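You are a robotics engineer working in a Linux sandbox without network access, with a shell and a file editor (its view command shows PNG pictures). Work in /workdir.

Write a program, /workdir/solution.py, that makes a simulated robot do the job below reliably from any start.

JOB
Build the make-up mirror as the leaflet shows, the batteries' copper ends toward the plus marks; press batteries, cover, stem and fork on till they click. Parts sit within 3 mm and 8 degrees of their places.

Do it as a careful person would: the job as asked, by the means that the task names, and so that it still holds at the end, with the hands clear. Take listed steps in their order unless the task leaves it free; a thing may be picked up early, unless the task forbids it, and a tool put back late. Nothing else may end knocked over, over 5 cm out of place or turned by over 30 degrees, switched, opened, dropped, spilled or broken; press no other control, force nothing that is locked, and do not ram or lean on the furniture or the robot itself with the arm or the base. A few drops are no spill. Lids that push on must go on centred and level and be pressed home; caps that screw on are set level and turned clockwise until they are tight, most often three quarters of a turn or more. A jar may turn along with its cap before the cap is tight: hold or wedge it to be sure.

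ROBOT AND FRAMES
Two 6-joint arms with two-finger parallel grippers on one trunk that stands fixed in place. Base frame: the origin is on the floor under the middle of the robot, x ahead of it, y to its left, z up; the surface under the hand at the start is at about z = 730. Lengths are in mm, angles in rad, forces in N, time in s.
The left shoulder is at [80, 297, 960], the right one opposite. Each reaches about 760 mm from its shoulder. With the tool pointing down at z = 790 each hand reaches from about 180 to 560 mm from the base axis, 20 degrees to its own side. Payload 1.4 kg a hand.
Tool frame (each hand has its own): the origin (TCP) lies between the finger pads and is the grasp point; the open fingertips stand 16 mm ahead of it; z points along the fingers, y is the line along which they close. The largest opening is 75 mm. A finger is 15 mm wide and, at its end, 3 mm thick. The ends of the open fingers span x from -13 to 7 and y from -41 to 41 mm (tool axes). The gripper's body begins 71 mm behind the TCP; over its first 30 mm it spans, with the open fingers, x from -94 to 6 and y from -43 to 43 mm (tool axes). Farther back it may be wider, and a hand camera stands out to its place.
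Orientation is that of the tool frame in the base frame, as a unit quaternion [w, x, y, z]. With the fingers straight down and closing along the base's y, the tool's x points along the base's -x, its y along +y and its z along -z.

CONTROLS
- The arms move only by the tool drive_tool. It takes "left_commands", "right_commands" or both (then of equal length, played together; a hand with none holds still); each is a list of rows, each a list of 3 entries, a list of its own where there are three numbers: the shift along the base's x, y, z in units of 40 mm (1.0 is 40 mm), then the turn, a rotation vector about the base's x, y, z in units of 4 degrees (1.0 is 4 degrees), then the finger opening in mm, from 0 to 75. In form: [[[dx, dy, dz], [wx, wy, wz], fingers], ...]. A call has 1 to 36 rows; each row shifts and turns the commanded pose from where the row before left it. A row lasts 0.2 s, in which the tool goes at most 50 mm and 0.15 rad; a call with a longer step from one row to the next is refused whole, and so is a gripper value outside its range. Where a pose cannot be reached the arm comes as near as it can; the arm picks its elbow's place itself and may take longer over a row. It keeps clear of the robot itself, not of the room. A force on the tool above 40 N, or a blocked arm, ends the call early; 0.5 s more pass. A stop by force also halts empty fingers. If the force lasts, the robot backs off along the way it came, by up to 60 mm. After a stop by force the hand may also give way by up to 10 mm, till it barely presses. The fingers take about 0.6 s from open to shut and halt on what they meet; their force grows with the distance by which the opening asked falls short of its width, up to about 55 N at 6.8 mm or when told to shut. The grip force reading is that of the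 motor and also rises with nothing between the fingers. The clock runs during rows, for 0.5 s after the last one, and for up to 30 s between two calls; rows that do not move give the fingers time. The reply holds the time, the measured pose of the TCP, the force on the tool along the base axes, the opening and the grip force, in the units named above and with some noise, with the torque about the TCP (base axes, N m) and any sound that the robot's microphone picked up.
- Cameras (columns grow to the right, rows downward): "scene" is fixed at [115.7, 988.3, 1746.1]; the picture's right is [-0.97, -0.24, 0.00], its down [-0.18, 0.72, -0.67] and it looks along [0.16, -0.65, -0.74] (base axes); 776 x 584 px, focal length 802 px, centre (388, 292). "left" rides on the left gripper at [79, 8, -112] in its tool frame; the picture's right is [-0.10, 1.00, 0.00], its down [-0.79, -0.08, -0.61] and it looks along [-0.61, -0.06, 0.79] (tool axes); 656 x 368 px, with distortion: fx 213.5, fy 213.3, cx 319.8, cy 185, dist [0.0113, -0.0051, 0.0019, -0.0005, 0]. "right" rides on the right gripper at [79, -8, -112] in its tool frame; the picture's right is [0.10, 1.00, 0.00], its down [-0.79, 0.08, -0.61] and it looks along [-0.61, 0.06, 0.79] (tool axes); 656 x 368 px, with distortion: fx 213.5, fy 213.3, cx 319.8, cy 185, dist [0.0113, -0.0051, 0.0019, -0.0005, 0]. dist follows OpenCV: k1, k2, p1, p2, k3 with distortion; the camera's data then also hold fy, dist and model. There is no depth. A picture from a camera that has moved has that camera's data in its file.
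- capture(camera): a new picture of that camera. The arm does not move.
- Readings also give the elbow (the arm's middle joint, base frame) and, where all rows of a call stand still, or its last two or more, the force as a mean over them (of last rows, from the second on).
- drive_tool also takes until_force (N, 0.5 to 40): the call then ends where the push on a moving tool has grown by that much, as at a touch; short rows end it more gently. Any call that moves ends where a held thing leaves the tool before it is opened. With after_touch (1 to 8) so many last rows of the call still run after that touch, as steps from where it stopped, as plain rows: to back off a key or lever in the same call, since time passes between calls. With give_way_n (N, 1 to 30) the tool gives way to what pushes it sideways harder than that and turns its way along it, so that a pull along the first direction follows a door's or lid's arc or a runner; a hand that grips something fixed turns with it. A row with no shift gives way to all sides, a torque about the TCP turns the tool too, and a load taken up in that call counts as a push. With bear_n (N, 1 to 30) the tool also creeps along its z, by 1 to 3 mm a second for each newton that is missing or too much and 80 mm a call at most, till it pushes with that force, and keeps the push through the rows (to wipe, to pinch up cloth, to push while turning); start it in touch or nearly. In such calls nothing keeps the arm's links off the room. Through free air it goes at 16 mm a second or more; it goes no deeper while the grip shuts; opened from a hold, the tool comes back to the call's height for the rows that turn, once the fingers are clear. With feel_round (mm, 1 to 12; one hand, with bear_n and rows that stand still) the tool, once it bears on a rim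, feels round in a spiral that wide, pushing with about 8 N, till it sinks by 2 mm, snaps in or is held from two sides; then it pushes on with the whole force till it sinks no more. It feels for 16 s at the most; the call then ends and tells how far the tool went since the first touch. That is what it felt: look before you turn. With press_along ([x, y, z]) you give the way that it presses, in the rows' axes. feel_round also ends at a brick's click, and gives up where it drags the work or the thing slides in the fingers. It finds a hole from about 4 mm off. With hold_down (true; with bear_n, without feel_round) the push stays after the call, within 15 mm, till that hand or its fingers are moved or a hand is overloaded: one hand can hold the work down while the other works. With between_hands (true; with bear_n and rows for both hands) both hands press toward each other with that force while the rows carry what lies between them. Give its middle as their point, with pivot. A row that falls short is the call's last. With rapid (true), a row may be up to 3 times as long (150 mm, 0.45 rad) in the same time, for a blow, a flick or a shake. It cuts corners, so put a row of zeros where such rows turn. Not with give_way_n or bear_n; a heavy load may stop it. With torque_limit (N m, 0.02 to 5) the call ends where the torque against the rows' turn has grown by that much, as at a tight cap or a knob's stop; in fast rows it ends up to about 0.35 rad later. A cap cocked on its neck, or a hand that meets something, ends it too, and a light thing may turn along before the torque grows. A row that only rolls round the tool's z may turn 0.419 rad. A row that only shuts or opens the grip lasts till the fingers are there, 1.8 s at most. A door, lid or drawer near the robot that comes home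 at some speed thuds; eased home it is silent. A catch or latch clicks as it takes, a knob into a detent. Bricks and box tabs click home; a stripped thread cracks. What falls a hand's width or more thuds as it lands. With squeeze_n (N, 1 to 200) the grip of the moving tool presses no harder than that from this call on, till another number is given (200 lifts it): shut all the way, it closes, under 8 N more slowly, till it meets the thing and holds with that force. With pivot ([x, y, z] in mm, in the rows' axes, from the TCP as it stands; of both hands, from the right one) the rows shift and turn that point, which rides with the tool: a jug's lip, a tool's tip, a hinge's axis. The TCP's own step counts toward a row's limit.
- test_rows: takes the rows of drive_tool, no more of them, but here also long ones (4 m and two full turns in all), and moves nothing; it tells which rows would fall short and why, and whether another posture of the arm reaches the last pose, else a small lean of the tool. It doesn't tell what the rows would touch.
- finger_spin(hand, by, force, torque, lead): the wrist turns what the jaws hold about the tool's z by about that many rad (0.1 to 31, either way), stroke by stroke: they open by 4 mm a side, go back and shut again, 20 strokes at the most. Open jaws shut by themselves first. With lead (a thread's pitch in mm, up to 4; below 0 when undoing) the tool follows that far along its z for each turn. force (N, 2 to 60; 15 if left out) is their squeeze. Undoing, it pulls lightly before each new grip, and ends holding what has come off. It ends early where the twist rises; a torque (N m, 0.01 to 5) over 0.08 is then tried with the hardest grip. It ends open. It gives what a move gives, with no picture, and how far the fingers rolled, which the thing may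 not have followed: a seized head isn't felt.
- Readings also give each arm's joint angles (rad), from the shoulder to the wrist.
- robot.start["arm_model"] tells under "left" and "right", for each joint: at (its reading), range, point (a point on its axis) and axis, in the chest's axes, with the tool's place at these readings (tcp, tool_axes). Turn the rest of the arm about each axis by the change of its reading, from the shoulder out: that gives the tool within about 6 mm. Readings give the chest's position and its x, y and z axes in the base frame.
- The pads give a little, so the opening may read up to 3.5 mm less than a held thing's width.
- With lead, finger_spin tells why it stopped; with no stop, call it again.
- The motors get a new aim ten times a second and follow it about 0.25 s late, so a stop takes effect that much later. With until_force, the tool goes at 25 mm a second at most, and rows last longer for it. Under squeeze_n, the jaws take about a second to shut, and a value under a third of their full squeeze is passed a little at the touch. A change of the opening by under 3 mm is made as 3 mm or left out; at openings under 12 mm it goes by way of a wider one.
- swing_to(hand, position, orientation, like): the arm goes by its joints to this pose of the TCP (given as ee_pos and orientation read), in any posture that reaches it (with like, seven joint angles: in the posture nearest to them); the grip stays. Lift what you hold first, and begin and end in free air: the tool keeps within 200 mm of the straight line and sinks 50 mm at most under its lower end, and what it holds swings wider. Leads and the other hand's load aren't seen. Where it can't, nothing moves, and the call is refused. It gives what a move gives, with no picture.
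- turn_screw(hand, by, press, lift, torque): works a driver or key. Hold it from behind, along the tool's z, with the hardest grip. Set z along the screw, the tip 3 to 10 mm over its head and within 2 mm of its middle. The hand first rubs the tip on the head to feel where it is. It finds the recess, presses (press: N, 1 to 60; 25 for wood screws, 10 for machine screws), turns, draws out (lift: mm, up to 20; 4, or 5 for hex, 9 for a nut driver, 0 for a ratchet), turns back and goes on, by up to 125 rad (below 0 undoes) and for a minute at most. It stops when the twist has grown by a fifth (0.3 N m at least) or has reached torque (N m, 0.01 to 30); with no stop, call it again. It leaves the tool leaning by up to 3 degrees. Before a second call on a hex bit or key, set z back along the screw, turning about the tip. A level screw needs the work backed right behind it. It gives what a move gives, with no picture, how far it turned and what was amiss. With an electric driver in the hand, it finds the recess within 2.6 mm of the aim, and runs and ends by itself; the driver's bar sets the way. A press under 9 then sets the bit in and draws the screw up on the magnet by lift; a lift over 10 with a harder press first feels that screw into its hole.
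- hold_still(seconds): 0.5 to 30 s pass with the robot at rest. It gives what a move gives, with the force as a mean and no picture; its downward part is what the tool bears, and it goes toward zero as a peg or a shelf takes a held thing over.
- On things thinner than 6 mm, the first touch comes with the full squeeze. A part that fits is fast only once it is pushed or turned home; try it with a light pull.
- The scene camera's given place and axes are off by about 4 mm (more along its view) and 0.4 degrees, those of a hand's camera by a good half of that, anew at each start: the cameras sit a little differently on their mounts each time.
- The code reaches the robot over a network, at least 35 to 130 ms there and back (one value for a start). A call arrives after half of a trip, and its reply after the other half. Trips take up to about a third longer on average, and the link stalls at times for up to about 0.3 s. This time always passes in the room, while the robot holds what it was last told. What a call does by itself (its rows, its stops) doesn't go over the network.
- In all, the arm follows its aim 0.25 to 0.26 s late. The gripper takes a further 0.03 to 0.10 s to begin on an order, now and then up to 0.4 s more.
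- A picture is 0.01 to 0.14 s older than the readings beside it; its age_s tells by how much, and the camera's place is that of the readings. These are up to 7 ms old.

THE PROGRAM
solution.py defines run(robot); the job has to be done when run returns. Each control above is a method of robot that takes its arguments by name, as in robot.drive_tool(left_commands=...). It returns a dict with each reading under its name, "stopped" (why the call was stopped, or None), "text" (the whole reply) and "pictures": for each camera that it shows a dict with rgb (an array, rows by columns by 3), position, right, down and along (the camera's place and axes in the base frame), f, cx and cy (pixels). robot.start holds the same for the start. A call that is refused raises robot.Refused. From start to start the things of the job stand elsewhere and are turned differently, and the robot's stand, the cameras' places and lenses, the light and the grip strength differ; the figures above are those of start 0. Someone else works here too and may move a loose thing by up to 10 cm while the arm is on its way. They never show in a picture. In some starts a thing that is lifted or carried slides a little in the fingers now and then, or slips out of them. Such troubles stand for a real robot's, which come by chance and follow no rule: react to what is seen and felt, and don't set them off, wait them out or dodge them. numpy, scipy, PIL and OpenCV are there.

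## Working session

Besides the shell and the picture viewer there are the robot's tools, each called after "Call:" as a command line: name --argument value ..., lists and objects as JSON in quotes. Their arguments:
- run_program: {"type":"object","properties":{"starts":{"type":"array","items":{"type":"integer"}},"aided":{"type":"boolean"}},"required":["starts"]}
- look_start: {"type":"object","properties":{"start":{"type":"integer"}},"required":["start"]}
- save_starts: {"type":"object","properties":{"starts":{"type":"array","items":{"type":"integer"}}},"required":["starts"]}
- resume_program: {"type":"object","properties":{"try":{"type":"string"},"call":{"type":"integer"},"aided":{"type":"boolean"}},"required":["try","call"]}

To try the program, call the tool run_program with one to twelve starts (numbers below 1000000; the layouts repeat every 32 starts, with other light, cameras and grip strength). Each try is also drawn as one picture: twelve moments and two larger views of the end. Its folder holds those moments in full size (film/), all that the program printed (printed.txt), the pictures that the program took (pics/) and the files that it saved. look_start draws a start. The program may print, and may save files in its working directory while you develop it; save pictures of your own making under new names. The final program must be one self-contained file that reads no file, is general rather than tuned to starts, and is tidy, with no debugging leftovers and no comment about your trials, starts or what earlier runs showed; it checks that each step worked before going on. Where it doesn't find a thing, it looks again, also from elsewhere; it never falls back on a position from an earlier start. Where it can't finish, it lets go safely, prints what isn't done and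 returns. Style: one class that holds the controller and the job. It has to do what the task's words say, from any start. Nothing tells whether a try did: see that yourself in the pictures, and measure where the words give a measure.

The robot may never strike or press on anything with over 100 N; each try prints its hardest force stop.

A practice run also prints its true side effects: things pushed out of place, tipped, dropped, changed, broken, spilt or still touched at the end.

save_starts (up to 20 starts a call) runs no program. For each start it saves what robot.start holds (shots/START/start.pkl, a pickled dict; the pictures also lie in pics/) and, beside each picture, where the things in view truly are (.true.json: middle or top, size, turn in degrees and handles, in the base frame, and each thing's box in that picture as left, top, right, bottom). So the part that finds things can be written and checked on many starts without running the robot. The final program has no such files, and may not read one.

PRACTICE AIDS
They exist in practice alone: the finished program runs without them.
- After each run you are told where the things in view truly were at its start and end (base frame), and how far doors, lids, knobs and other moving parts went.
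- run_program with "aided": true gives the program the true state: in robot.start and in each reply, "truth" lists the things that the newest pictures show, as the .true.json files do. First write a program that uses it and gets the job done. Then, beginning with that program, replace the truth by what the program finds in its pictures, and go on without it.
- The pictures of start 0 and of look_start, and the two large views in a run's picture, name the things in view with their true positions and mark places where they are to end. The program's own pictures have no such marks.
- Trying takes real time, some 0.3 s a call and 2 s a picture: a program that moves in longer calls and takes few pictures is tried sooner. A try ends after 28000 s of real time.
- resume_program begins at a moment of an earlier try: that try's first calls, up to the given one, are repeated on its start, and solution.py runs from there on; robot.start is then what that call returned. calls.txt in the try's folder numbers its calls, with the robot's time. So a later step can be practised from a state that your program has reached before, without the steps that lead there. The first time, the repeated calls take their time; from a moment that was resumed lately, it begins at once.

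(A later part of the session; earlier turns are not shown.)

View /workdir/v/a.png

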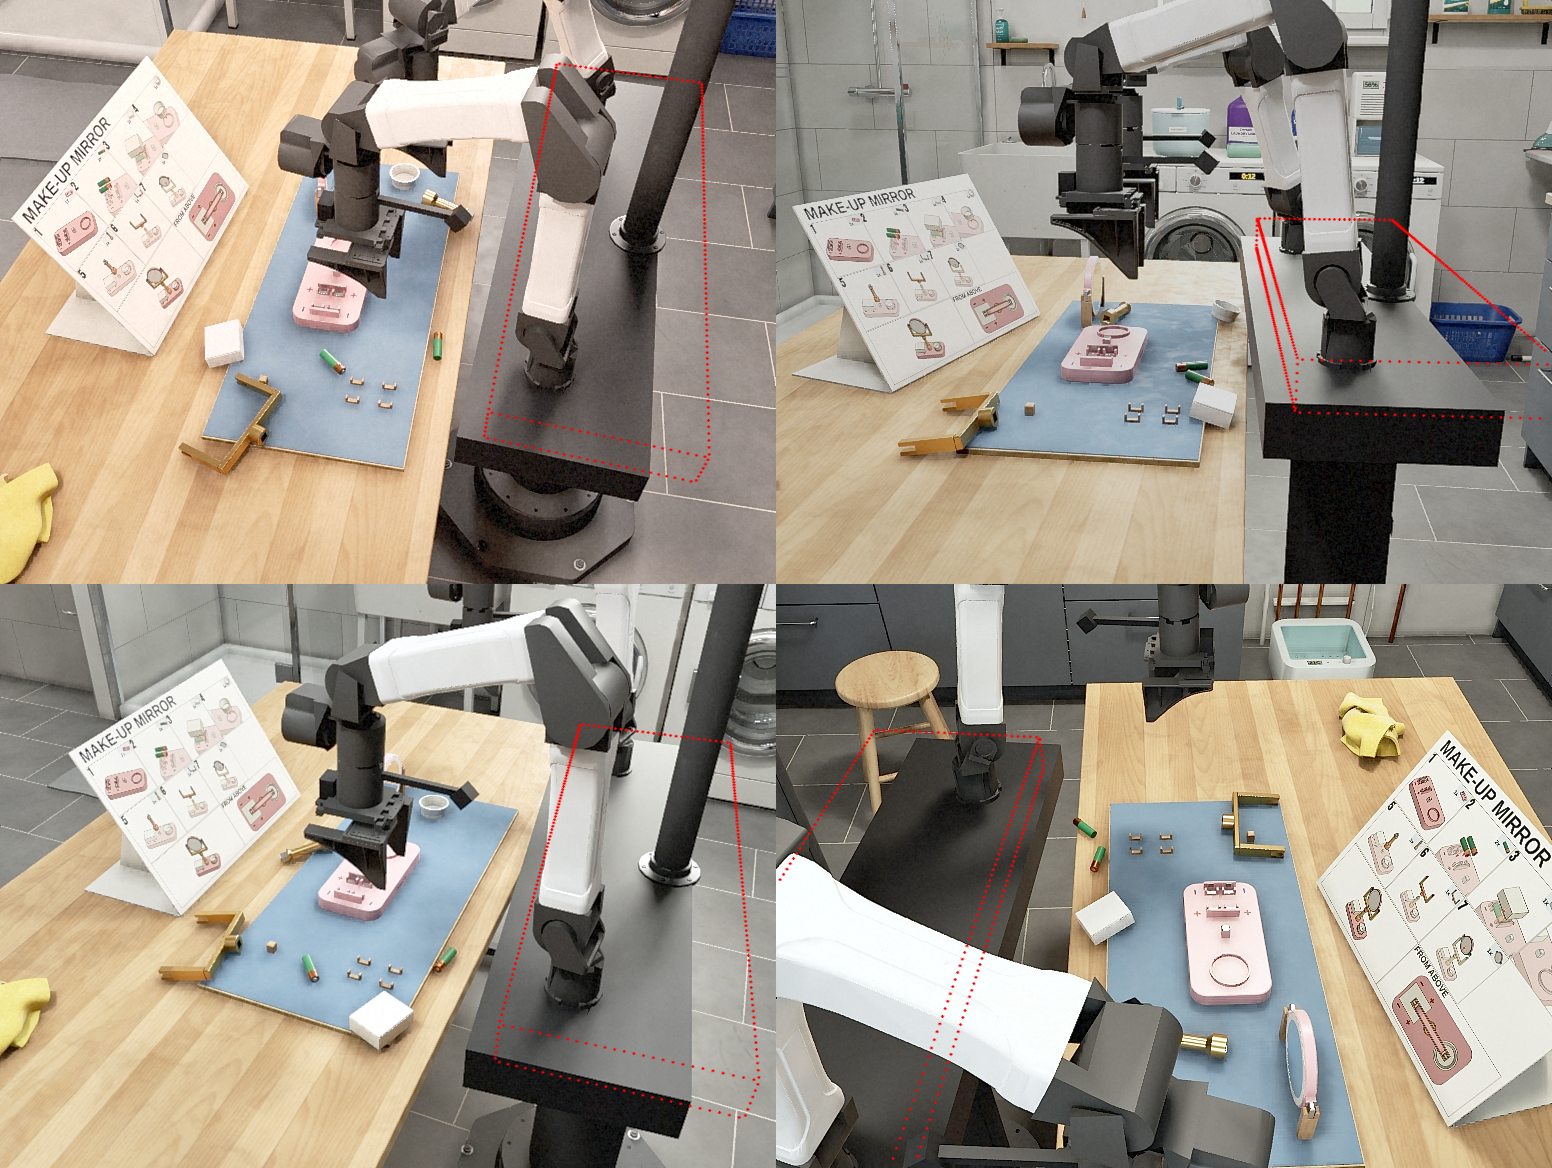

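```bash
cd /workdir; ls; cat kin.py probe.py
```

```text
__pycache__
ba.py
kin.py
ld.py
models.py
mont.py
pics
probe.py
runs
shots
solution.py
start0
t1.py
t2.py
t3.py
t4.py
t5.py
t6.py
t7.py
tab.py
v
vis.py
import numpy as np
from scipy.spatial.transform import Rotation as Rot
def rv(v): return Rot.from_rotvec(v).as_matrix()
def logr(R): return Rot.from_matrix(R).as_rotvec()
def q2R(q): return Rot.from_quat([q[1],q[2],q[3],q[0]]).as_matrix()
def R2q(R):
    x,y,z,w=Rot.from_matrix(R).as_quat(); return [w,x,y,z]
def pose(R,p):
    T=np.eye(4);T[:3,:3]=R;T[:3,3]=p;return T
def inv(T): return pose(T[:3,:3].T,-T[:3,:3].T@T[:3,3])
class Arm:
    def __init__(s,m,chest):
        s.idx=[0,1,3,4,5,6]
        s.q0=np.array(m['at'])[s.idx]; s.rng=np.array(m['range'])[s.idx]
        s.pt=np.array(m['point'])[s.idx]+chest; s.ax=np.array(m['axis'])[s.idx]
        s.ax/=np.linalg.norm(s.ax,axis=1)[:,None]
        U,_,V=np.linalg.svd(np.array(m['tool_axes']).T)
        s.T0=pose(U@V,np.array(m['tcp'])+chest)
    def fk(s,q):
        T=np.eye(4);P=[];A=[]
        for i in range(6):
            P.append(T[:3,:3]@s.pt[i]+T[:3,3]);A.append(T[:3,:3]@s.ax[i])
            R=rv(s.ax[i]*(q[i]-s.q0[i])); T=T@pose(R,s.pt[i]-R@s.pt[i])
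        return T@s.T0,np.array(P),np.array(A)
    def ik(s,T,q,n=60):
        q=np.array(q,float)
        for _ in range(n):
            F,P,A=s.fk(q)
            e=np.r_[T[:3,3]-F[:3,3],200*logr(T[:3,:3]@F[:3,:3].T)]
            if np.linalg.norm(e)<0.05:break
            J=np.vstack([np.cross(A,F[:3,3]-P).T,200*A.T])
            d=np.linalg.solve(J.T@J+25*np.eye(6),J.T@e)
            d*=min(1,0.4/np.abs(d).max())
            q=np.clip(q+d,s.rng[:,0],s.rng[:,1])
        return q,np.linalg.norm(e)
from kin import *
import pickle, time
D=np.radians
def down(p,yaw=0,tilt=0,roll=0):
    return pose(rv([0,0,D(yaw)])@rv([0,-D(tilt),0])@np.diag([-1.,1,-1])@rv([0,0,D(roll)]),p)
class P:
    def __init__(s,robot):
        s.r=robot; st=s.st=robot.start; s.last=st
        s.arm={h:Arm(st['arm_model'][h],np.array([0,0,960.])) for h in('left','right')}
        s.cur={h:s.meas(h) for h in s.arm}
        s.q={h:s.jq(h) for h in s.arm}
        s.g={h:75 for h in s.arm}
        s.log=[]; s.pics=[]
        s.cam={}
        for h in s.arm:
            if h in st['pictures']:
                p=st['pictures'][h]
                s.cam[h]=inv(s.cur[h])@pose(np.array([p['right'],p['down'],p['along']]).T,p['position'])
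    def meas(s,h): return pose(q2R(s.last[h+'_orientation']),s.last[h+'_ee_pos'])
    def jq(s,h): return np.array(s.last[h+'_joint angles'])[[0,1,3,4,5,6]]
    def rows(s,h,Ts,g=None,extra=2,**kw):
        if g is not None: s.g[h]=g
        rows=[];c=s.cur[h]
        for T in Ts:
            rows.append([list((T[:3,3]-c[:3,3])/40),list(logr(T[:3,:3]@c[:3,:3].T)/D(4)),s.g[h]]);c=T
        rows+=[[[0,0,0],[0,0,0],s.g[h]]]*extra
        for i in range(0,len(rows),36):
            s.last=s.r.drive_tool(**{h+'_commands':rows[i:i+36]},**kw)
        s.cur[h]=c; s.q[h]=s.arm[h].ik(c,s.q[h])[0]
        s.log.append(dict(h=h,cmd=c,qc=s.q[h],q=s.jq(h),T=s.meas(h),F=s.last[h+'_contact_force'],M=s.last[h+'_moment'],stopped=s.last['stopped'],t=s.last['time_s']))
        if s.last['stopped']: print('STOP',s.last['stopped'])
        return s.last
    def line(s,h,T,step=30,**kw):
        c=s.cur[h];dp=T[:3,3]-c[:3,3]; w=logr(T[:3,:3]@c[:3,:3].T)
        n=int(max(1,np.ceil(np.linalg.norm(dp)/step),np.ceil(np.linalg.norm(w)/0.12)))
        return s.rows(h,[pose(rv(w*k/n)@c[:3,:3],c[:3,3]+dp*k/n) for k in range(1,n+1)],**kw)
    def joint(s,h,q,**kw):
        q0=s.q[h];n=int(max(1,np.ceil(np.abs(q-q0).sum()/0.13)))
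        Ts=[s.arm[h].fk(q0+(q-q0)*k/n)[0] for k in range(1,n+1)]
        s.q[h]=q
        return s.rows(h,Ts,**kw)
    def ik(s,h,T):
        d=T[:2,3]-s.arm[h].pt[0][:2]; a=np.arctan2(d[1],d[0])*s.arm[h].ax[0][2]
        return s.arm[h].ik(T,[a,0.5,1.6,0.8,1.57,0])
    def shot(s,h,tag=''):
        r=s.r.capture(camera=h); p=dict(r['pictures'][h]); p['tag']=tag;p['h']=h;p['truth']=r.get('truth')
        if h!='scene': p['q']=s.jq(h);p['T']=s.meas(h);p['qc']=s.q[h];p['gap']=s.last[h+'_finger_gap']
        s.pics.append(p); return p
    def thing(s,name,k=0):
        return [t for t in (s.last.get('truth') or s.st['truth']) if t['name']==name][k]
    def save(s):
        pickle.dump(dict(log=s.log,pics=s.pics,start=s.st),open('data.pkl','wb'))
```

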